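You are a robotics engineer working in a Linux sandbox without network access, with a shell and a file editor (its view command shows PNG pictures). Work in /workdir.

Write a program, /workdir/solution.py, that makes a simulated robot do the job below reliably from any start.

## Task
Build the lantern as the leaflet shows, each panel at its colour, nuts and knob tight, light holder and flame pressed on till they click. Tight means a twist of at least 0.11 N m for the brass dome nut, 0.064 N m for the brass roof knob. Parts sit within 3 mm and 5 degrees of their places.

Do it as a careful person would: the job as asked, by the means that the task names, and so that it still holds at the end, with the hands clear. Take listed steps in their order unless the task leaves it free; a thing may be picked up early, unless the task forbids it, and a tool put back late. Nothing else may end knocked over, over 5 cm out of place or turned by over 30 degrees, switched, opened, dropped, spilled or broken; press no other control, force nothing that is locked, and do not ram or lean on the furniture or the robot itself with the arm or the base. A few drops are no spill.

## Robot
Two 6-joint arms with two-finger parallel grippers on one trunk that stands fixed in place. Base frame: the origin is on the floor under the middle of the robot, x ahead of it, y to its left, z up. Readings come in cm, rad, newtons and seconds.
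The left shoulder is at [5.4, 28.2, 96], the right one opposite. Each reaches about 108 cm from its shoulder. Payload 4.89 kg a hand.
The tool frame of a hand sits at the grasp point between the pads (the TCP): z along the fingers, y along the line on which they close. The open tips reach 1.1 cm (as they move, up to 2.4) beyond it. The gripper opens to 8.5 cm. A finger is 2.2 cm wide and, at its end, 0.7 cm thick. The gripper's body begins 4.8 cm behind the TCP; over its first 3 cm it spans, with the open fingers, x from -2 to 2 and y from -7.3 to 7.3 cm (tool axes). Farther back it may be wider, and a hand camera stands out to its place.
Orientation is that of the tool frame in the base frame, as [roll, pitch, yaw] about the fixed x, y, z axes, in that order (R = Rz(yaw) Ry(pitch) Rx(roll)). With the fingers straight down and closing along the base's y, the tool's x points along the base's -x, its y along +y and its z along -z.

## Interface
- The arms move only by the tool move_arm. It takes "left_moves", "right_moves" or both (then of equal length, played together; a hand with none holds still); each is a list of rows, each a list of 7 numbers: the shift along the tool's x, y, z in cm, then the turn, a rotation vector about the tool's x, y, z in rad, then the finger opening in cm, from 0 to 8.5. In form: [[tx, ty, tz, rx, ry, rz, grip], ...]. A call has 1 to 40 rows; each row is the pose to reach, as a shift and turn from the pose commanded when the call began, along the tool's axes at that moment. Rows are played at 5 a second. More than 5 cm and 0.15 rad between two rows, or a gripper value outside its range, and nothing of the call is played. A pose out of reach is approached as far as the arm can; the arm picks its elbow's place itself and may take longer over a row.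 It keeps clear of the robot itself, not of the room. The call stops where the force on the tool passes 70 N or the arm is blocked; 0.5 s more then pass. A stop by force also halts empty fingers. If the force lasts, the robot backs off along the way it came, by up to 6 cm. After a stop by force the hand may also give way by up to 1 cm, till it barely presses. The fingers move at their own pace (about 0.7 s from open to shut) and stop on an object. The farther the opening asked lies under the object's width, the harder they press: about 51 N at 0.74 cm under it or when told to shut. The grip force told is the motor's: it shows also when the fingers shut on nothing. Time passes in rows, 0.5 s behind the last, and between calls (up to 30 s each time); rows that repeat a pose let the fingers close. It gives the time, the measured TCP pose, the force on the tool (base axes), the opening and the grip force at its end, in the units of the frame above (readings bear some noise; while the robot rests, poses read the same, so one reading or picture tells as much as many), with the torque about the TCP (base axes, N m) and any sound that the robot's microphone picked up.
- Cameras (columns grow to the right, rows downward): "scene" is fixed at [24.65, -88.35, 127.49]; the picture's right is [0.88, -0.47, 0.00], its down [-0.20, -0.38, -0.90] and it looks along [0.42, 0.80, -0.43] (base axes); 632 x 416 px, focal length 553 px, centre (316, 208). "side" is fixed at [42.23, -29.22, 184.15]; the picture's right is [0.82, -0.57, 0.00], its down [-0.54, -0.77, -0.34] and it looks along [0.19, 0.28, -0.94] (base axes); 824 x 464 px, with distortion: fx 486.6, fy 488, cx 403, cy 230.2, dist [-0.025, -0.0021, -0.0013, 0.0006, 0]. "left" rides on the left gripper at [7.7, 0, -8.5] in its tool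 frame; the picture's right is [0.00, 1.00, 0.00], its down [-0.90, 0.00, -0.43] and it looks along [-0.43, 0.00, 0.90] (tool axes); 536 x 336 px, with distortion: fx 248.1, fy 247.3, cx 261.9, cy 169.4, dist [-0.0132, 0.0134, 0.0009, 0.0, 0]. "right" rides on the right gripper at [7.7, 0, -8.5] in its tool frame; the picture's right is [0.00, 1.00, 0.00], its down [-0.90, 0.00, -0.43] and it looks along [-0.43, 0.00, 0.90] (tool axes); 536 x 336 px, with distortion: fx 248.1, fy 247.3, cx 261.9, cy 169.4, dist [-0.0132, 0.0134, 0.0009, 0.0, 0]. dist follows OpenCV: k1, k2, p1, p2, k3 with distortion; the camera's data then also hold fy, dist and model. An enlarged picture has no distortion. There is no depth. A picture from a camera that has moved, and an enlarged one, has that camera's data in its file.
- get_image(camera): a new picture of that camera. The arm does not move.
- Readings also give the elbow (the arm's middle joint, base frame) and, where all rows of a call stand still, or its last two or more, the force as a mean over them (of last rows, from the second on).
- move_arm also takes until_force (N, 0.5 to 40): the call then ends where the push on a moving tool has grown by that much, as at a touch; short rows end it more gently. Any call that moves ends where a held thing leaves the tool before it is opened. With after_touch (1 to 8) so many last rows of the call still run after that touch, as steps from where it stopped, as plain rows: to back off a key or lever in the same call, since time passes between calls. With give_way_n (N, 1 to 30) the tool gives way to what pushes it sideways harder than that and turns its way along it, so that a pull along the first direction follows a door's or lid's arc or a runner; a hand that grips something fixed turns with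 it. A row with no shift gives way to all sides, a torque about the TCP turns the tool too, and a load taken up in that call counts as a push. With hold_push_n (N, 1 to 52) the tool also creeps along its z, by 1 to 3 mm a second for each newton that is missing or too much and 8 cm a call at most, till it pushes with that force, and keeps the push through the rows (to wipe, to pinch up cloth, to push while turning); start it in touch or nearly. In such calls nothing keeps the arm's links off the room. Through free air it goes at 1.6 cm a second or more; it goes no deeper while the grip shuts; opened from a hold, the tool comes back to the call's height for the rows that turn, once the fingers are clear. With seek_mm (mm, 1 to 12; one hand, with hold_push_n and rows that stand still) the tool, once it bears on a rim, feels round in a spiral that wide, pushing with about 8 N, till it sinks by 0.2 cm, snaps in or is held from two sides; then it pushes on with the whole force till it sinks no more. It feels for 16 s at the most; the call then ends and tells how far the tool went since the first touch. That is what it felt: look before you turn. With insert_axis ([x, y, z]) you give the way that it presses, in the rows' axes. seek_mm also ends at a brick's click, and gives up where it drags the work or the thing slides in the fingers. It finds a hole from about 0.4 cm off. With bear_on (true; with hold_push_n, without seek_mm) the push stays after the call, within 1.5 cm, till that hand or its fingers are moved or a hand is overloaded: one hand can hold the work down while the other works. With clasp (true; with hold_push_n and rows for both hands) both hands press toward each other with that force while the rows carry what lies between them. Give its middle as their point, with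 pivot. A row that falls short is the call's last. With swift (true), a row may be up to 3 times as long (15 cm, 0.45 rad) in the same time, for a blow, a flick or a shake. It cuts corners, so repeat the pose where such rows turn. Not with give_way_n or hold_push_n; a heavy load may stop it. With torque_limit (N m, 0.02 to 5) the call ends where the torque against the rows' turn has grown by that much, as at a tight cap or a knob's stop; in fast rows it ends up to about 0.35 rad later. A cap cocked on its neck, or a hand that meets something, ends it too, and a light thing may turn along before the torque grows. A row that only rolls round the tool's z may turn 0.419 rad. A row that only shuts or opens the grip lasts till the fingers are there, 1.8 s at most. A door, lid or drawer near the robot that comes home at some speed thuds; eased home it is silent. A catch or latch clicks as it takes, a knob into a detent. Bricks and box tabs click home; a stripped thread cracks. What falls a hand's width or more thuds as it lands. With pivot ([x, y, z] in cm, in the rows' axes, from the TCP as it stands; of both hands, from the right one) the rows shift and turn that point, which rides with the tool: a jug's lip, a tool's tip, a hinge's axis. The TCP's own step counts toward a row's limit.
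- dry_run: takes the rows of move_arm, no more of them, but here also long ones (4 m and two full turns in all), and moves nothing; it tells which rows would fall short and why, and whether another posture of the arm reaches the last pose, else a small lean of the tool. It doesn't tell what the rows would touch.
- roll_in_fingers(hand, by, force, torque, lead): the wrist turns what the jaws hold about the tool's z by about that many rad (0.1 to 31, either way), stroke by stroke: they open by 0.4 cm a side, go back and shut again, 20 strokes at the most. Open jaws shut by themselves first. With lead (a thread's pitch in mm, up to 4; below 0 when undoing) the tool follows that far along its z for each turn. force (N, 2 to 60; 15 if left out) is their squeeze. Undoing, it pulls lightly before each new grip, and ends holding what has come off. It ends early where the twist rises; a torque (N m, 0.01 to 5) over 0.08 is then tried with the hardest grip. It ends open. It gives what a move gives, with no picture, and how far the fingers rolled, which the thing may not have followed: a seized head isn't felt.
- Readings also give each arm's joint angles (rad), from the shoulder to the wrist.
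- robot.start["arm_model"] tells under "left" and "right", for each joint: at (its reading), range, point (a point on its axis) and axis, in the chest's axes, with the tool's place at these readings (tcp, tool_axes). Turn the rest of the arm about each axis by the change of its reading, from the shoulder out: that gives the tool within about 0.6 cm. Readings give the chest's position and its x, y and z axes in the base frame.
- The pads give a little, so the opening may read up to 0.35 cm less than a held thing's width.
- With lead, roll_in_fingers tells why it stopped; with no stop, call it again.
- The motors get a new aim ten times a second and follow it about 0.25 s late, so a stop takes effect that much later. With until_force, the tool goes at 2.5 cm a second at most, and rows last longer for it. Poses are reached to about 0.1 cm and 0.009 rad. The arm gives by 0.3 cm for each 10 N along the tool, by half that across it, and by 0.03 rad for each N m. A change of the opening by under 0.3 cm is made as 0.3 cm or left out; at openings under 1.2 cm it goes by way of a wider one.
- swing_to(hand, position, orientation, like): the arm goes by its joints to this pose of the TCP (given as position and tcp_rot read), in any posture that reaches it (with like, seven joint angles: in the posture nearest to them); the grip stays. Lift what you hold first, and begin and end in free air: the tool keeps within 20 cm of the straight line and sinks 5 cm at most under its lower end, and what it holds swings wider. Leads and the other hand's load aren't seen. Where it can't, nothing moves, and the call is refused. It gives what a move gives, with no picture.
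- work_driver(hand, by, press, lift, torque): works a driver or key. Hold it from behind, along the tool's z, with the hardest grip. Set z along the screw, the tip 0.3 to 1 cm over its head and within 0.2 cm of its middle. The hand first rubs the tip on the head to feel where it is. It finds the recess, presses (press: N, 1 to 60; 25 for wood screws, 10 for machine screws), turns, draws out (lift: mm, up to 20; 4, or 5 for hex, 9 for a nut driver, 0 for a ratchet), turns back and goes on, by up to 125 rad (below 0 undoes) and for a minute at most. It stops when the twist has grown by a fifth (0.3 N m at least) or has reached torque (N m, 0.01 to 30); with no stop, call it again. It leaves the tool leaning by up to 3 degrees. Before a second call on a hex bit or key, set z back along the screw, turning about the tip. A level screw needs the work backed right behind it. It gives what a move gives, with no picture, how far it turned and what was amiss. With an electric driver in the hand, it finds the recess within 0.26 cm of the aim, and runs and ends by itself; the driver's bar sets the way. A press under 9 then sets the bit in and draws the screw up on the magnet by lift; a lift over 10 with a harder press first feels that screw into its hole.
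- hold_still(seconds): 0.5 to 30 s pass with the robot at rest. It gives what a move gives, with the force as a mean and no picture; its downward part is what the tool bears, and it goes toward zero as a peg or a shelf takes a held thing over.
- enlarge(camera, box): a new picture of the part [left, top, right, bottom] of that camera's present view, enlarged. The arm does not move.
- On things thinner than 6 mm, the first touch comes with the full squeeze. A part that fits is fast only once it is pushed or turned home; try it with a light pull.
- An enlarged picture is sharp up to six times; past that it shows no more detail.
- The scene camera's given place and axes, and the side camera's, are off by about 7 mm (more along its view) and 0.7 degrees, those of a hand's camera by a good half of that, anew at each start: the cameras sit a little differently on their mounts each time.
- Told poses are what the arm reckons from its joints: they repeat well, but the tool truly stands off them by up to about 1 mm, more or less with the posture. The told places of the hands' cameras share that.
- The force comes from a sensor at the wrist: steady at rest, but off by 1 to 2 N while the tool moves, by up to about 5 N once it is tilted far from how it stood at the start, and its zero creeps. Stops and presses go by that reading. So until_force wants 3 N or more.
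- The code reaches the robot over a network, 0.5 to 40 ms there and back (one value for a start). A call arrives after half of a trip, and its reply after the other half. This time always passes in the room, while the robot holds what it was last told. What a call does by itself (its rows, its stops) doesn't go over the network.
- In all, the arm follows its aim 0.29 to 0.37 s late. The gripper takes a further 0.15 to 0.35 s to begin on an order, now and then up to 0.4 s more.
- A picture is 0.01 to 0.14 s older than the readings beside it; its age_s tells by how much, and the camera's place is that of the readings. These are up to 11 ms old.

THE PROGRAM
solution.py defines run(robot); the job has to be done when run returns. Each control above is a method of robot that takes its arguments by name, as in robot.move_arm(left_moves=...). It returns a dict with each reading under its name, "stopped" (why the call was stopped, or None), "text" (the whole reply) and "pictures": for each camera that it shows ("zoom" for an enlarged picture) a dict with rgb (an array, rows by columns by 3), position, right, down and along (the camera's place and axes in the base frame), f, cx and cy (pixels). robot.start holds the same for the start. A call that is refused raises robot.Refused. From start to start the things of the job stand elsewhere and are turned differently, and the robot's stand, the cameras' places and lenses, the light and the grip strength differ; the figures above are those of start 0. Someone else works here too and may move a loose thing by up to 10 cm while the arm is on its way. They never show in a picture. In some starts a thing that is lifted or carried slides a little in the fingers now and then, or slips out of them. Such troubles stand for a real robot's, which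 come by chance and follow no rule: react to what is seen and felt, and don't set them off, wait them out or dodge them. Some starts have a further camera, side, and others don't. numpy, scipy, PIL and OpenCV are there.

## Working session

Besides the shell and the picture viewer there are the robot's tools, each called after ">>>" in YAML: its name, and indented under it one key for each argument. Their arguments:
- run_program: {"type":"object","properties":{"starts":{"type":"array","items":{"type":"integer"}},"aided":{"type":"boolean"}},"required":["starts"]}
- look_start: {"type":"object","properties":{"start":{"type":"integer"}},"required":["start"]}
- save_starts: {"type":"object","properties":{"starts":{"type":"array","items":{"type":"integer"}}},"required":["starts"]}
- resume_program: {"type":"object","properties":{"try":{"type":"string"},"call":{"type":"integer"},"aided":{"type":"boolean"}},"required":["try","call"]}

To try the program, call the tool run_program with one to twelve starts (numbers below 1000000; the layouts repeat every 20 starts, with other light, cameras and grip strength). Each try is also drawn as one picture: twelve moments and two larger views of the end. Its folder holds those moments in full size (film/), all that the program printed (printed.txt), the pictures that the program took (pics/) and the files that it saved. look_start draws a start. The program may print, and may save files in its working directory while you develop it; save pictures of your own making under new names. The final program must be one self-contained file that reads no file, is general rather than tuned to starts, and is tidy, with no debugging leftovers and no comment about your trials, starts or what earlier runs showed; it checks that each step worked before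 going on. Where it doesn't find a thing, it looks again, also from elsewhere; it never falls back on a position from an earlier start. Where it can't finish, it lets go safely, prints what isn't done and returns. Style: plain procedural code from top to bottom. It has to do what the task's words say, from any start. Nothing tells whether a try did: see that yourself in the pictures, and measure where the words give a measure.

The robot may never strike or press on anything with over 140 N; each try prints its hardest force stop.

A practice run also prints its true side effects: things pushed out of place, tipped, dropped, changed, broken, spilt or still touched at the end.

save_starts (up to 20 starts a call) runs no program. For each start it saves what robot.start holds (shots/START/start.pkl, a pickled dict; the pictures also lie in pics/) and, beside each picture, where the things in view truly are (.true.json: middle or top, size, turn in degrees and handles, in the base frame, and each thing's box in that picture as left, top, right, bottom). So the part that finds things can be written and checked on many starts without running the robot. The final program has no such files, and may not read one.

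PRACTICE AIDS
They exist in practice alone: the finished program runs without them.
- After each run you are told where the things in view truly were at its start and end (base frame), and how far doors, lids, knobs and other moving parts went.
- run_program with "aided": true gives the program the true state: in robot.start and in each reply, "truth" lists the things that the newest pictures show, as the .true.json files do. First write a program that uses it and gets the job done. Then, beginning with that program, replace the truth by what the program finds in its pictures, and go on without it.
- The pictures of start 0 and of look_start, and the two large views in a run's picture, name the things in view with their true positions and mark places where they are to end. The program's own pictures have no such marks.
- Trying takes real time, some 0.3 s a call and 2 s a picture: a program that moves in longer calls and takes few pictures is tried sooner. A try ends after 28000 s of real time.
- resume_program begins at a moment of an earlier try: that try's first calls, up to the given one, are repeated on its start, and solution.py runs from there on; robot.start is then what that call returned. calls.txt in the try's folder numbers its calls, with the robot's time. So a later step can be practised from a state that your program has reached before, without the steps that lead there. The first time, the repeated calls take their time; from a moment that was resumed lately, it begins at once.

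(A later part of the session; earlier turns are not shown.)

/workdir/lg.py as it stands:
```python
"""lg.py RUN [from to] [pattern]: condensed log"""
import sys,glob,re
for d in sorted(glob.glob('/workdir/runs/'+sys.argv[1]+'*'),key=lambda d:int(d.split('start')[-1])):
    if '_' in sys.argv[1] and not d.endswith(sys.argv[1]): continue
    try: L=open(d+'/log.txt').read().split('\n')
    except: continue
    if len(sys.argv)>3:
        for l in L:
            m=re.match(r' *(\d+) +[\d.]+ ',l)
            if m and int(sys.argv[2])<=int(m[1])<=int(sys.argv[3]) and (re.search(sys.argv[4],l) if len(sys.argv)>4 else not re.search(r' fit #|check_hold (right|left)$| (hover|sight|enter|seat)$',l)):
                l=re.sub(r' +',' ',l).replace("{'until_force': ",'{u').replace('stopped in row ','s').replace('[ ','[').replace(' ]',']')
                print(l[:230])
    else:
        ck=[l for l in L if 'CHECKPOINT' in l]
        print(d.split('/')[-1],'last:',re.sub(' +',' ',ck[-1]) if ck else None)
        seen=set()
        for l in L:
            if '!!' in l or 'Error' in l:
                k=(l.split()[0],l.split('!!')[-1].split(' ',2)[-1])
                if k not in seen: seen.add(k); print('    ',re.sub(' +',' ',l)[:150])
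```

```bash
cd /workdir && python3 lg.py 013
```

```text
013_start0 last:  217 367.8 CHECKPOINT post1
      238 413.0 !! take the post slipped out of the fingers
      249 439.0 !! put_post the right hand did not get where it was sent
      259 463.3 !! put_post the right hand did not get where it was sent
      269 489.3 !! put_post the right hand did not get where it was sent
013_start1 last:  31 63.5 CHECKPOINT prep
      75 139.5 !! sight the base on the lantern is not to be seen
      82 149.4 !! sight the base on the lantern is not to be seen
      89 159.4 !! sight the base on the lantern is not to be seen
      96 169.3 !! sight the base on the lantern is not to be seen
013_start2 last:  516 883.2 CHECKPOINT yellow
      174 296.4 !! take the post slipped out of the fingers
      194 333.3 !! take the post slipped out of the fingers
      458 788.9 !! sight the post on the lantern is not to be seen
      523 891.5 !! sight the post on the lantern is not to be seen
      532 901.9 !! sight the post on the lantern is not to be seen
      541 912.6 !! sight the post on the lantern is not to be seen
      550 922.9 !! sight the post on the lantern is not to be seen
013_start6 last:  104 170.3 CHECKPOINT light
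      137 223.5 !! put_flame the flame is not to be found
      172 280.6 !! put_flame the flame is not to be found
      207 338.9 !! put_flame the flame is not to be found
      242 397.7 !! put_flame the flame is not to be found
013_start11 last:  126 200.1 CHECKPOINT light
      45 79.8 !! take the holder is no longer where it was seen
      143 229.7 !! take the fingers did not close on the flame
      163 264.9 !! take the fingers did not close on the flame
      183 302.2 !! take the fingers did not close on the flame
      207 344.6 !! take the load slipped out of the fingers
013_start19 last:  120 205.0 CHECKPOINT light
      48 88.2 !! take the holder slipped out of the fingers
      153 258.2 !! put_flame the flame is not to be found
      188 314.7 !! put_flame the flame is not to be found
      246 414.7 !! put_flame the flame is not to be found
      273 463.3 !! put_flame the flame is not to be found
```

```bash
cd /workdir && ls && wc -l src/*.py dev/*.py && cat build.sh
```

```text
__pycache__
build.sh
dev
lg.py
mont.py
pics
resume.py
runs
shots
show.py
solution.py
src
start0
tab.py
tab.txt
   94 src/core.py
  129 src/detect.py
  442 src/handle.py
  121 src/motion.py
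   73 src/parts.py
  276 src/steps.py
  196 src/vision.py
   19 dev/d1.py
    9 dev/ed.py
   20 dev/g1.py
   19 dev/g2.py
   34 dev/g3.py
   17 dev/kin.py
   67 dev/lib.py
    6 dev/m1.py
    8 dev/m2.py
   17 dev/m3.py
    6 dev/picmap.py
   85 dev/wrap.py
   37 dev/x1.py
   48 dev/x2.py
   28 dev/x3.py
   40 dev/x4.py
 1791 total
#!/bin/bash
# build.sh [dev main file]
cd /workdir; SRC="src/core.py src/motion.py src/vision.py src/parts.py src/detect.py src/handle.py src/steps.py"
if [ -n "$1" ]; then cat $SRC dev/wrap.py $1 > solution.py; else cat $SRC > solution.py; fi
python3 -m py_compile solution.py && (python3 -m pyflakes solution.py 2>/dev/null | head; wc -l solution.py)
```

```bash
cd /workdir && cat src/core.py src/motion.py
```

```text
"""Builds the printed lantern. Lengths are in cm, angles in rad, poses are 4 x 4 matrices in the base frame."""
import cv2
import numpy as np
from scipy.spatial.transform import Rotation

QUARTER = np.pi / 2
UP = np.array([0.0, 0.0, 1.0])
S = {}                                  # the robot, its latest readings and what has been found so far


class Trouble(Exception):
    """A step went wrong; it may be tried again."""


# ---------------------------------------------------------------- geometry

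def vec(*a):
    return np.array(a, float)


def norm(v):
    return float(np.linalg.norm(v))


def unit(v):
    return np.asarray(v, float) / norm(v)


def wrap(a, period=2 * np.pi):
    return (a + period / 2) % period - period / 2


def rot(v):
    return cv2.Rodrigues(np.array(v, float))[0]


def rotvec(R):
    return Rotation.from_matrix(R).as_rotvec()


def rz(a):
    return rot([0, 0, a])


def frame(p=(0, 0, 0), R=np.eye(3)):
    T = np.eye(4)
    T[:3, :3], T[:3, 3] = R, p
    return T


def inv(T):
    return frame(-T[:3, :3].T @ T[:3, 3], T[:3, :3].T)


def apply(T, p):
    return np.asarray(p, float) @ T[:3, :3].T + T[:3, 3]


def bearing(v):
    return float(np.arctan2(v[1], v[0]))


def level(a):
    return vec(np.cos(a), np.sin(a), 0)


def flatten(T):
    return frame(T[:3, 3], rz(bearing(T[:3, 0])))


def raised(T, dz):
    return frame(T[:3, 3] + dz * UP, T[:3, :3])


def shifted(T, x):
    """T moved by x[:3] and turned by x[3:6] about its own origin, in the axes that T is given in."""
    return frame(T[:3, 3] + x[:3], rot(x[3:6]) @ T[:3, :3])


def down(p, yaw=0.0, lean=0.0):
    """Tool pose with the fingers down and the camera facing along yaw; lean tips the fingers that way."""
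    return frame(p, rz(yaw) @ np.diag([-1.0, 1.0, -1.0]) @ rot([0, -lean, 0]))


def box(x, y, z):
    """Corners of a box; each side is a range or a half-width."""
    sides = [s if np.ndim(s) else (-s, s) for s in (x, y, z)]
    return np.array([[a, b, c] for a in sides[0] for b in sides[1] for c in sides[2]], float)


def lathe(profile, at=(0, 0), sides=32):
    """Vertices of a round body from its (radius, height) pairs."""
    a = np.arange(sides) * 2 * np.pi / sides
    return np.concatenate([np.c_[at[0] + r * np.cos(a), at[1] + r * np.sin(a), np.full(sides, z)] for r, z in profile])


# ---------------------------------------------------------------- the arms

ARM_SPAN, WRIST_SIDE, WRIST_OFFSET, HAND_LENGTH, ROLL_LIMIT = 81.7, 13.4, 10.0, 24.2, 2.97


def note(reply):
    S['now'] = reply
    return reply


def tcp(hand):
    now = S['now']
    return frame(now[hand + '_position'], Rotation.from_euler('xyz', now[hand + '_tcp_rot']).as_matrix())


def opening(hand):
    return S['now'][hand + '_gripper_width']


def force(hand):
    return vec(*S['now'][hand + '_force'])


def tip_reach(width):
    """How far the fingertips stand beyond the TCP at this opening."""
    return float(np.interp(width, (0, 1.5, 3, 4, 5, 6, 7, 8.5), (2.36, 2.40, 2.31, 2.22, 2.08, 1.87, 1.6, 1.06)))


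def finger_shapes(width):
    """Convex pieces, in tool axes, that cover both fingers."""
    tip, y = tip_reach(width), width / 2
    pad = box(1.15, (y, y + 0.9), (tip - 3.9, tip + 0.05))
    link = np.r_[box(1.8, (y, y + 3.0), (tip - 4.5, tip - 3.6)), box(1.9, (0.5, 7.0), (-8, -7))]
    return [piece * (1, side, 1) for piece in (pad, link) for side in (1, -1)]


def posture(hand, T):
    """For a tool pose: how much reach the arm has left, the arm's heading, and the wrist's roll."""
    side = 1 if hand == 'right' else -1
    wrist = T[:3, 3] - HAND_LENGTH * T[:3, 2] - S['shoulder', hand]
    heading = bearing(wrist) - side * np.arcsin(min(1.0, WRIST_SIDE / norm(wrist[:2])))
    axis = np.cross(T[:3, 2], level(heading + QUARTER))
    if norm(axis) < 0.35:
        return -10.0, heading, 0.0
    axis = unit(axis)
    joint = wrist - WRIST_OFFSET * axis
    roll = np.arctan2(-axis @ T[:3, 1], -axis @ T[:3, 0])
    return ARM_SPAN - np.hypot(joint @ level(heading), joint[2]), heading, roll


def reachable(hand, *poses, spare=0.3):
    return all(slack > spare and abs(roll) < ROLL_LIMIT for slack, _, roll in (posture(hand, T) for T in poses))


def swing_and_yaw(T):
    axis = np.cross(-UP, T[:3, 2])
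    swing = axis * np.arctan2(norm(axis), -T[2, 2]) / max(norm(axis), 1e-9)
    return swing, bearing(-rot(-swing) @ T[:3, 0])


def between(hand, A, B, step, turn):
    """Poses along the straight way from A to B; the wrist rolls the way round that its joint allows."""
    (swing_a, yaw_a), (swing_b, yaw_b) = swing_and_yaw(A), swing_and_yaw(B)
    allowed = sum(posture(hand, B)[1:]) - sum(posture(hand, A)[1:])
    spin = allowed + wrap(yaw_b - yaw_a - allowed)
    n = int(np.ceil(max(1.0, norm(B[:3, 3] - A[:3, 3]) / step, (abs(spin) + norm(swing_b - swing_a)) / turn)))
    return [frame(A[:3, 3] + t * (B[:3, 3] - A[:3, 3]),
                  rot(swing_a + t * (swing_b - swing_a)) @ down((0, 0, 0), yaw_a + t * spin)[:3, :3])
            for t in np.arange(1, n + 1) / n]


def play(hand, poses, **options):
    """One move_arm call through these poses. Keeps track of the pose that is commanded afterwards."""
    start = S['aim', hand]
    steps = [inv(start) @ T for T in poses]
    rows = [[float(x) for x in (*D[:3, 3], *rotvec(D[:3, :3]), S['grip', hand])] for D in steps]
    reply = note(S['robot'].move_arm(**{hand + '_moves': rows}, **options))
    now, aim = tcp(hand), poses[-1]
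    way = aim[:3, 3] - start[:3, 3]
    if reply['stopped'] and norm(way) > 1e-3:
        aim = frame(start[:3, 3] + unit(way) * ((now[:3, 3] - start[:3, 3]) @ unit(way)), aim[:3, :3])
    if norm(now[:3, 3] - aim[:3, 3]) > (0.15 if norm(force(hand)) < 2.5 and not options else 0.6):
        aim = frame(now[:3, 3], aim[:3, :3])
    S['aim', hand] = now if norm(rotvec(now[:3, :3].T @ aim[:3, :3])) > 0.04 else aim
    if 'left the tool' in (reply['stopped'] or ''):
        kind, S['held', hand], S['aim', hand] = (S['held', hand] or ['load'])[0], None, now
        raise Trouble('the %s slipped out of the fingers' % kind)
    return reply


def go(hand, *targets, grip=None, step=4.0, turn=0.14):
    """Moves through free air, by straight lines, from target to target."""
    if grip is not None:
        S['grip', hand] = grip
    poses = [S['aim', hand]]
    for T in targets:
        poses += between(hand, poses[-1], T, step, turn) + [T]
    poses = poses[1:]
    while poses:
        turned = [norm(rotvec(S['aim', hand][:3, :3].T @ T[:3, :3])) > 2.9 for T in poses[:40]]
        n = turned.index(True) if any(turned) else len(turned)
        reply = play(hand, poses[:n])
        if reply['stopped']:
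            raise Trouble('the %s hand was stopped on its way: %s' % (hand, reply['stopped']))
        poses = poses[n:]
    if norm(tcp(hand)[:3, 3] - targets[-1][:3, 3]) > 1.0:
        raise Trouble('the %s hand did not get where it was sent' % hand)


def begin(robot):
    S.clear()
    S['robot'] = robot
    start = note(robot.start)
    for hand in ('left', 'right'):
        S['aim', hand], S['grip', hand], S['held', hand] = tcp(hand), 8.5, None
        S['shoulder', hand] = vec(*start['chest position']) + start['arm_model'][hand]['point'][0]
        S['lens', hand] = as_view(hand, start['pictures'][hand])
        S['mount', hand] = inv(tcp(hand)) @ S['lens', hand]['told']
        S['fix', hand] = np.eye(4)
```

```bash
cd /workdir && cat src/handle.py
```

```text
# ---------------------------------------------------------------- getting about

HAND = [((-1.9, -4.5, -4.0), (1.9, 4.5, -1.3)), ((-2.0, -7.3, -10.0), (2.0, 7.3, -4.0)), ((-5.4, -3.0, -11.7), (0, 3.0, -8.0)),
        ((0, -2.0, -11.3), (9.5, 2.0, -8.0)), ((-5.0, -5.0, -30.0), (5.0, 5.0, -10.0))]     # boxes in tool axes


def at_height(T, z):
    return raised(T, z - T[2, 3])


def within_reach(hand, T):
    """T with the fingers tipped away from the shoulder as far as it takes to get there."""
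    axis = np.cross(level(bearing(T[:3, 3] - S['shoulder', hand])), UP)
    tipped = [shifted(T, np.r_[0, 0, 0, a * axis]) for a in np.arange(0, 0.8, 0.05)]
    return next((M for M in tipped if posture(hand, M)[0] > 0.6), T)


def skyline():
    return TABLE + max(piece[:, 2].max() for piece in RODS + S['built'])


def safe_height(hand, T):
    """The TCP height at which the hand, turned like T, and its load pass over everything."""
    hang = 2.4
    if S['held', hand]:
        kind, H = S['held', hand]
        hang = max(hang, T[2, 3] - apply(T @ H, corners_of(kind))[:, 2].min())
    return skyline() + 1.3 + hang


def above(hand, T):
    return within_reach(hand, at_height(T, max(T[2, 3], safe_height(hand, T))))


def rise(hand):
    top = above(hand, S['aim', hand])
    if top[2, 3] > S['aim', hand][2, 3] + 0.2:
        go(hand, top)


def travel(hand, T, grip=None):
    """Up, across and down to T."""
    rise(hand)
    top = above(hand, T)
    go(hand, top, grip=grip)
    if top[2, 3] > T[2, 3] + 0.01:
        go(hand, T)


def park(hand):
    travel(hand, down((52, 38 if hand == 'left' else -48, 108)))


def lower(hand, distance, limit=4.0, step=0.3):
    """Goes straight down until something is felt. Returns how much of the distance is left."""
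    goal = S['aim', hand][2, 3] - distance
    while S['aim', hand][2, 3] > goal + 0.01:
        start = S['aim', hand]
        n = int(np.ceil((start[2, 3] - goal) / step))
        if play(hand, [at_height(start, z) for z in np.linspace(start[2, 3], goal, n + 1)[1:41]], until_force=limit)['stopped']:
            break
    return tcp(hand)[2, 3] - goal


def settle(hand, T, tolerance=0.04):
    """Works off what the hand, or the foot of its load, is left beside where the pose T would have it."""
    point = S['held', hand][1][:3, 3] if S['held', hand] else np.zeros(3)
    for _ in range(5):
        miss = (apply(T, point) - apply(tcp(hand), point)) * (1, 1, 0)
        if norm(miss) < tolerance:
            break
        there = frame(miss) @ S['aim', hand]
        play(hand, [raised(there, 0.2), there])


def ease(hand):
    """Lifts the hand until it no longer presses."""
    for _ in range(4):
        if force(hand)[2] > 2.5:
            play(hand, [raised(S['aim', hand], 0.03 * force(hand)[2])] * 2)
    S['aim', hand] = frame(tcp(hand)[:3, 3], S['aim', hand][:3, :3])


def set_fingers(hand, width):
    S['grip', hand] = width
    play(hand, [S['aim', hand]] * 3)


def let_go(hand, spare=1.2):
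    set_fingers(hand, min(8.5, opening(hand) + spare))
    S['held', hand] = None


def tall_things():
    """Points on what the hand's body has to stay clear of."""
    wall = np.array([(6.2, y, z) for y in np.linspace(-6.2, 6.2, 7) for z in range(2, 18, 2)])
    points = [apply(S['base'], turned(wall, a)) for a in SIDES.values()]
    points.append(np.array([S['leaflet'] + (z / 2, y, z) for y in range(-22, 23, 2) for z in range(0, 28, 2)]))
    return np.concatenate(points + S['roof'])


def hand_room(G, points):
    q = apply(inv(G), points)
    return min(np.linalg.norm(np.maximum(0, np.maximum(low - q, q - high)), axis=1).min() for low, high in HAND)


# ---------------------------------------------------------------- looking for things

# Expected errors of a pose, and how far the edges are sought in each round when it is only roughly known.
FIRM, LOOSE, ASKEW = (0.3, 0.3, 0.15, 0.01, 0.01, 0.03), (0.6, 0.6, 0.5, 0.06, 0.06, 0.25), (0.6, 0.6, 0.5, 0.3, 0.3, 0.3)
COARSE = (0.8, 0.6, 0.4, 0.25, 0.15, 0.08, 0.05)


def size_of(kind):
    return norm(np.ptp(corners_of(kind), axis=0)) / 2


def look_twice(hand, over, sights, yaw=0.0):
    """Close views of the (point, radius) sights from above this place, at two turns of the wrist that end at yaw."""
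    poses = [down(over, a) for a in (yaw - np.sign(wrap(yaw - 0.3)) * QUARTER, yaw)]
    views = []
    for T in poses:
        travel(hand, above(hand, T))
        views += [look(hand, point, radius) for point, radius in sights]
    return views


def lookouts(hand, kind):
    """Tool poses from which a hand's camera surveys the table, beginning where this part is laid out."""
    if kind == 'base':
        return [down(p) for p in ((62, -14, 110), (72, -20, 104), (58, -30, 112), (62, 0, 108))]
    if kind == 'space':
        places = [(-12, 6, 106), (-16, 20, 108)] if hand == 'left' else [(-14, -30, 106), (-10, -48, 106), (-14, 4, 106)]
    elif hand == 'left':
        places = [(-13, 32, 110), (-20, 22, 110), (-4, 34, 104), (-18, 44, 108), (-12, 6, 106)]
    else:
        places = [(-8, -27, 104), (-17, -36, 106), (2, -32, 100), (-14, -6, 106), (-14, 20, 104)][::-1 if kind == 'post' else 1]
    return [within_reach(hand, down(S['leaflet'] * (1, 1, 0) + p - (14.5, 0, 0))) for p in places]


def is_loose(kind, T):
    """False for what belongs to the lantern already, and for the drawings on the leaflet behind it."""
    if kind == 'base':
        return True
    p = middle(kind, T)
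    on_leaflet = p[0] > S['leaflet'][0] - 1.5 and abs(p[1] - S['leaflet'][1]) < 24
    return not on_leaflet and np.abs(apply(inv(S['base']), p)[:2]).max() > 7.5


def examine(hand, kind, guess):
    """Measures a part from close by. Returns its pose and the views, or None if it is not there."""
    p = middle(kind, guess)
    views = look_twice(hand, p, [(p, size_of(kind) + 2.2)])
    floor = p * (1, 1, 0) + apply(guess, corners_of(kind))[:, 2].min() * UP
    found = []
    for other in ('nut', 'knob') if kind in ('nut', 'knob') else (kind,):       # the brass parts look alike
        for upright in (True, False):
            rests = [T for T in rests_at(other, floor) if (T[2, 2] > 0.5) == upright]
            matches = match(views[-1], other, rests, 1.8) if rests else []
            if matches:
                share, T = measure(other, max(matches, key=lambda m: m[0])[1], views, LOOSE if upright else ASKEW, COARSE)
                found.append((share + agreement(other, T, views), share, other, T))
    quality, share, other, T = max(found, key=lambda f: f[0], default=(0, 0, None, None))
    return (T, views) if other == kind and share > 0.3 and quality > 0.95 else None


def survey(hand, T):
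    """A wide view from this lookout. Notes where the roof lies, as the hand has to keep clear of it."""
    travel(hand, T, grip=None if S['held', hand] else 8.5)
    view = look(hand)
    S.setdefault(('grey', hand), table_grey([view]))
    if hand == 'right' and 'leaflet' in S:
        roofs = [P for score, P in detect(view, 'roof', T[:3, 3] + (8, 0, 0), 30) if score > 0.6 and is_loose('roof', P)]
        S['roof'] = [apply(P, corners_of('roof')) for P in roofs[:1]] or S['roof']
    return view


def spot(hand, kind, glances=99):
    """Yields likely places of a loose part within the hand's reach, looking from one place after another."""
    for least in (0.45, 0.32):
        tried = []
        for T in lookouts(hand, kind):
            found = [P for score, P in detect(survey(hand, T), kind, T[:3, 3] + (8, 0, 0), 30) if score > least and is_loose(kind, P)
                     and (kind == 'base' or any(reachable(hand, G) for G, _ in ways_to_grip(kind, P)))
                     and all(norm(middle(kind, P) - p) > 1.2 for p in tried)][:3]
            tried += [middle(kind, P) for P in found]
            yield from found
            glances -= 1
            if not glances:
                return


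def search(hand, kind, glances=99):
    return next(filter(None, (examine(hand, kind, guess) for guess in spot(hand, kind, glances))), None)


def locate(hand, kind):
    found = search(hand, kind)
    if not found:
        raise Trouble('the %s is not to be found' % kind)
    return found


def calibrate(hand, kind):
    """Finds how the hand's camera really sits, from views of one part all round. Returns that part's pose."""
    for guess in spot(hand, kind):
        target = middle(kind, guess)
        ahead = bearing(target - S['shoulder', hand])
        views = []
        for yaw, lean in ((1.5, 0), (1.2, 0.4), (0, 0.45), (-1.2, 0.4), (-1.5, 0), (0, 0)):
            T = down(target, ahead + yaw, lean)
            T[:3, 3] -= T[:3, 2] * (safe_height(hand, T) + 0.5 - target[2]) / np.cos(lean)
            travel(hand, within_reach(hand, T))
            views.append(look(hand, target, size_of(kind) + 0.5))
        floor = guess[2, 3] * UP + target * (1, 1, 0)
        matches = match(views[-1], kind, [T for T in rests_at(kind, floor) if T[2, 2] > 0.5], 2.0)
        start = max(matches, key=lambda m: m[0], default=(0, guess))[1]
        x, share = fit(MODELS[kind], lambda x, view: inv(view['told'] @ shifted(np.eye(4), x)) @ shifted(start, np.r_[x[6:9], 0, 0, x[9]]),
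                       [0.4] * 3 + [0.01] * 3 + [1.0, 1.0, 0.3, 0.15], views, (1.4, 1.2, 1.0, 0.8, 0.6, 0.4, 0.25, 0.15, 0.1, 0.06))
        if share > 0.5:
            S['fix', hand] = shifted(np.eye(4), x)
            return shifted(start, np.r_[x[6:9], 0, 0, x[9]])
    raise Trouble('the %s is not to be found' % kind)


# ---------------------------------------------------------------- taking things

# Where a standing part is gripped: its width there, and the height of the fingertips over its foot.
GRIPS = {'holder': (4.5, 0.3), 'light': (3.8, 1.2), 'flame': (1.28, 0.3), 'post': (2.2, 9.0), 'frame': (3.81, -0.2),
         'nut': (1.75, 0.3), 'roof': (2.36, 2.9), 'knob': (2.2, 1.3), **dict.fromkeys(SIDES, (0.3, 9.2))}
# A part on its side: how far from its foot it is gripped, and the tilt from which it rights itself when it is stood up.
SIDE_GRIPS = {'flame': (1.15, 0.08), 'nut': (1.1, 0.25), 'knob': (1.7, 0.05)}
MOST_LEAN = 1.05                        # beyond this the hand's body would touch the table


def tips_at(p, yaw, lean, width):
    """The tool pose that puts the middle of the fingertips at p."""
    return down(p, yaw, lean) @ frame((0, 0, -tip_reach(width)))


def ways_to_grip(kind, T):
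    """Tool poses in which the fingers can close on a part at rest, each with a cost."""
    width, height = GRIPS[kind]
    if T[2, 2] < 0.5:
        along, slack = SIDE_GRIPS[kind]                     # leaning over its head to stand it up, or upright to move it
        lean, yaw = np.arccos(T[2, 2]) - MOST_LEAN - slack, bearing(-T[:3, 2])
        floor = apply(T, corners_of(kind))[:, 2].min()
        p = apply(T, along * UP) * (1, 1, 0) + (floor + 0.12) * UP
        ways = [(tips_at(p + 1.1 * np.sin(lean) * UP, yaw + a, lean, width), abs(a) * 3) for a in (0, 0.1, -0.1)]
        return ways + [(tips_at(p, yaw + a + b, 0, width), 0.5 + abs(a)) for a in (0, 0.2, -0.2, 0.4, -0.4) for b in (0, np.pi)]
    if kind in SIDES:                                       # by the side edge, which leaves the top to the other hand
        return [(facing_robot(T) @ tips_at((0, -2.0, 6.2), QUARTER, lean, width), abs(lean - 1.05)) for lean in (1.05, 0.95, 1.15)]
    if kind == 'frame':
        ways = [tips_at(5.1 * level(a) + height * UP, a + b, 0, width) for a in SIDES.values() for b in (QUARTER, -QUARTER)]
    else:
        ways = [tips_at(height * UP, a, 0, width) for a in (SIDES.values() if kind in ('post', 'roof') else np.arange(24) * np.pi / 12)]
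    return [(T @ G, 0.05 * abs(bearing(-(T @ G)[:3, 0]))) for G in ways]


def facing_robot(T):
    """A panel's pose with x out of its printed face, which looks at the robot while the panel is in its rack."""
    return T if T[0, 0] < 0 else T @ frame(R=rz(np.pi))


def choose_grip(hand, kind, T, views, goals):
    """The grip with the most room for the fingers and the hand. Returns its tool pose and the opening to come with."""
    width, tall = GRIPS[kind][0], tall_things()
    ways = [(G, cost) for G, cost in ways_to_grip(kind, T) if reachable(hand, G, raised(G, 3)) and hand_room(G, tall) > 0.6
            and (not goals or any(reachable(hand, goal @ inv(T) @ G) for goal in goals))]
    if not ways:
        raise Trouble('the %s lies where the hand cannot take it' % kind)
    if kind in ('post', *SIDES):
        return min(ways, key=lambda way: way[1])[0], width + 1.6
    tips = apply(ways[0][0], (0, 0, 2.3))
    rooms = [room(view, middle(kind, T) * (1, 1, 0) + (tips[2] + 0.3) * UP, size_of(kind) + 3, (kind, T)) for view in views]
    options = []
    for G, cost in ways:
        for spare in (1.4, 0.7):
            prints = apply(G, [(x, side * (width + spare + y) / 2, 2.3) for x in (-1.1, -0.4, 0.4, 1.1) for y in (0, 1.4) for side in (1, -1)])
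            clear = np.mean([min(0.7, distance(prints).min()) for distance in rooms])
            options.append((clear + 0.4 * spare - cost, G, width + spare))
    return max(options, key=lambda option: option[0])[1:]


def close_on(hand, kind, T, G):
    """Shuts the fingers on the part at T. The hand is near G, and the pads draw the part in line with them."""
    set_fingers(hand, GRIPS[kind][0] - 0.14 if kind == 'light' else 0.0)          # the tea light's shell is thin
    if abs(opening(hand) - GRIPS[kind][0]) > 0.25:
        raise Trouble('the fingers did not close on the %s' % kind)
    miss = inv(tcp(hand)) @ G
    S['held', hand] = kind, frame(miss[:3, 3] * (1, 0, 1), rot(rotvec(miss[:3, :3]) * (0, 1, 0))) @ inv(G) @ T


def take(hand, kind, T, views, goals=()):
    """Grips a part that was just measured, so that the hand can bring it to one of the goals, and lifts it a little."""
    if T[2, 2] > (0.9995 if kind == 'frame' else 0.9):
        T = frame(middle(kind, T) - middle(kind, flatten(T))) @ flatten(T)
    G, width = choose_grip(hand, kind, T, views, goals)
    rest = 0.8 + apply(T, corners_of(kind))[:, 2].max() - apply(G, (1.1, 0, 2.4))[2]
    travel(hand, raised(G, rest), grip=width)
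    sight = [look(hand, apply(G, (0, 0, 2)), min(size_of(kind), 5) + 1)]
    share, now = measure(kind, T, sight, FIRM)
    if share < 0.4 or norm(now[:3, 3] - T[:3, 3]) > 0.4:
        raise Trouble('the %s is no longer where it was seen' % kind)
    now = measure(kind, now, views + sight * 2, FIRM, (0.2, 0.15, 0.08, 0.05))[1]
    T, G = (frame(middle(kind, now) - middle(kind, T)) @ M for M in (T, G))
    settle(hand, raised(G, rest), 0.06)
    deeper = 0.35 if T[2, 2] < 0.5 else 0.0                 # a part on its side is gripped just over the top it lies on
    if lower(hand, S['aim', hand][2, 3] - G[2, 3] + deeper, 3.0, 0.2 if deeper else 0.35) > deeper + 0.3:
        raise Trouble('something is in the way of the fingers at the %s' % kind)
    if deeper:
        go(hand, raised(S['aim', hand], 0.08))
    close_on(hand, kind, T, G)
    if kind == 'post':
        S['pins'].append(apply(T, box(0.4, 0.4, (0, 0))))
    if kind == 'roof':
        S['roof'] = []
    go(hand, raised(S['aim', hand], 3))


def check_hold(hand):
    """Measures how the load sits in the fingers now."""
    kind, H = S['held', hand]
    if opening(hand) < GRIPS[kind][0] - 0.25:
        S['held', hand] = None
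        raise Trouble('the %s slipped out of the fingers' % kind)
    view = look(hand, middle(kind, tcp(hand) @ H), size_of(kind) + 0.6, past_load=False)
    pivot = frame((0, 0, 1.2))

    def slid(x):
        return shifted(pivot, x) @ inv(pivot) @ H

    def place(x, view):
        return inv(eye(view)) @ view['tool'] @ slid(x)

    x, share = fit(MODELS[kind], place, (0.06, 0.04, 0.04, 0.005, 0.02, 0.02), [view], (0.2, 0.15, 0.08, 0.05))
    if share < 0.7:
        tries = [fit(MODELS[kind], place, (0.3, 0.04, 0.5, 0.005, 0.15, 0.02), [view], (0.6, 0.4, 0.25, 0.15, 0.08, 0.05), (0, 0, z, 0, a, 0))
                 for z in (0, 0.6) for a in (0, 0.12, -0.12)]
        x, share = max(tries + [(x, share + 0.15)], key=lambda t: t[1])
    if share < 0.3:
        raise Trouble('the %s does not sit in the fingers as it should' % kind)
    S['held', hand] = kind, slid(x)
    return slid(x)


def free_place(hand, kind, turns):
    """A tool pose, with one of these orientations, that puts the load on a bare piece of top in the right hand's reach."""
    H, tall = S['held', hand][1], tall_things()
    for need in (4.0, 2.5):
        for lookout in lookouts(hand, 'space'):
            centre = lookout[:3, 3] * (1, 1, 0) + (0, 0, TRAY)
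            distance = room(survey(hand, lookout), centre, 24)
            spots = ground(centre, 16, 1.0, TRAY).reshape(-1, 3)
            spots = spots[distance(spots) > need]
            options = []
            for R in turns if len(spots) else ():
                load = apply(frame(R=R) @ H, corners_of(kind))
                G = frame(-middle(kind, frame(R=R) @ H) * (1, 1, 0) - load[:, 2].min() * UP, R)
                behind = -R[:3, 2] * (1, 1, 0)
                under = [distance(spots + d * behind) - r for d, r in ((4, 3.0), (14, 3.2)) if norm(behind) > 0.5]
                clear = np.min([distance(spots) - need, np.full(len(spots), 2.0)] + under, 0)
                options += [(c - 0.03 * norm(p - centre), frame(p) @ G, p) for p, c in zip(spots, clear) if c > 0]
            for _, G, p in sorted(options, key=lambda option: -option[0])[:600]:
                if reachable(hand, G, raised(G, 12), spare=1.0) and reachable('right', down(p + 11 * UP), spare=2.5) and \
                        min(hand_room(G, tall) - 1.5, np.linalg.norm((tall - p)[:, :2], axis=1).min() - 5) > 0:
                    return G
    raise Trouble('there is no free place to put the %s' % kind)


def set_down(hand):
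    """Puts the load on a free place: upright if the grip allows, else with its head to the robot. Returns its pose."""
    kind, H = S['held', hand][0], check_hold(hand)
    lean = np.arccos(np.clip(-H[2, 2], -1, 1))
    if lean < 0.3:
        turns = [down((0, 0, 0), a)[:3, :3] for a in (0, QUARTER, -QUARTER)]
    elif lean < MOST_LEAN + SIDE_GRIPS[kind][1] + 0.12 and H[0, 2] > 0:
        turns = [down((0, 0, 0), np.pi + a, -min(lean, MOST_LEAN))[:3, :3] for a in np.r_[0.5:1.6:0.2, -0.5:-1.6:-0.2]]
    else:
        turns = [down((0, 0, 0), a, np.sign(H[0, 2]) * (lean - QUARTER) * (lean < 1.4))[:3, :3]
                 for a in ((0, 0.5, -0.5) if H[0, 2] > 0 else (2.0, -2.0))]
    G = free_place(hand, kind, turns)
    travel(hand, raised(G, 1.5))
    H = check_hold(hand)
    if lower(hand, 2.8, 3.0, 0.2) < 0.1:
        raise Trouble('there is nothing under the %s' % kind)
    place = tcp(hand) @ H
    let_go(hand)
    go(hand, raised(S['aim', hand] @ frame((0, 0, -3.5)), 0.5))
    return place


def fetch(kind, goals=()):
    """Gets a part into the right hand, upright. Posts beyond its reach are brought by the left hand."""
    found = None
    for _ in range(6):
        if S['held', 'right'] and S['held', 'right'][1][2, 2] < -0.9:
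            return
        if S['held', 'right']:
            found = examine('right', kind, set_down('right'))
        found = found or search('right', kind, 1 if kind == 'post' else 99)
        if kind == 'post' and not found:
            park('right')
            if not S['held', 'left']:
                take('left', kind, *locate('left', kind))
            place = set_down('left')
            park('left')
            found = examine('right', kind, place) or search('right', kind)
        if not found:
            raise Trouble('the %s is not to be found' % kind)
        take('right', kind, *found, goals if found[0][2, 2] > 0.5 else ())
    raise Trouble('the %s will not stand up' % kind)


def hand_over(colour, goal):
    """The left hand takes a panel from its rack and gives it to the right hand."""
    if S['held', 'right']:
        return
    meeting = frame(S['leaflet'] * (1, 1, 0) + (-26, 14, skyline() + 1.5), rz(np.pi))
    travel('right', down(meeting[:3, 3] + (0, -24, 16)))
    if not S['held', 'left']:
        T, views = locate('left', colour)
        take('left', colour, facing_robot(T), views)
    travel('left', meeting @ inv(S['held', 'left'][1]))
    grips = [tips_at(GRIPS[colour][1] * UP, a, 0, 0.3) for a in (-QUARTER, QUARTER)]
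    grip = next(G for G in grips if abs(posture('right', goal @ G)[2]) < 2.4)
    T = tcp('left') @ S['held', 'left'][1]
    views = []
    for G in (down(apply(T, (1, 0, PANEL_HEIGHT + 5))), raised(T @ grip, 4.5)):
        go('right', G, grip=2.4)
        views.append(look('right', middle(colour, T) + 2 * UP, 7))
    share, T = measure(colour, T, views, LOOSE, COARSE)
    if share < 0.5:
        raise Trouble('the %s panel is not in the left hand as it should be' % colour)
    go('right', raised(T @ grip, 3.5))
    if lower('right', 3.5) > 0.3:
        raise Trouble('something is in the way of the fingers at the %s panel' % colour)
    close_on('right', colour, T, T @ grip)
    let_go('left', 2.0)
    go('left', S['aim', 'left'] @ frame((0, 0, -6)), frame((0, 14, 0)) @ S['aim', 'left'] @ frame((0, 0, -6)))
```

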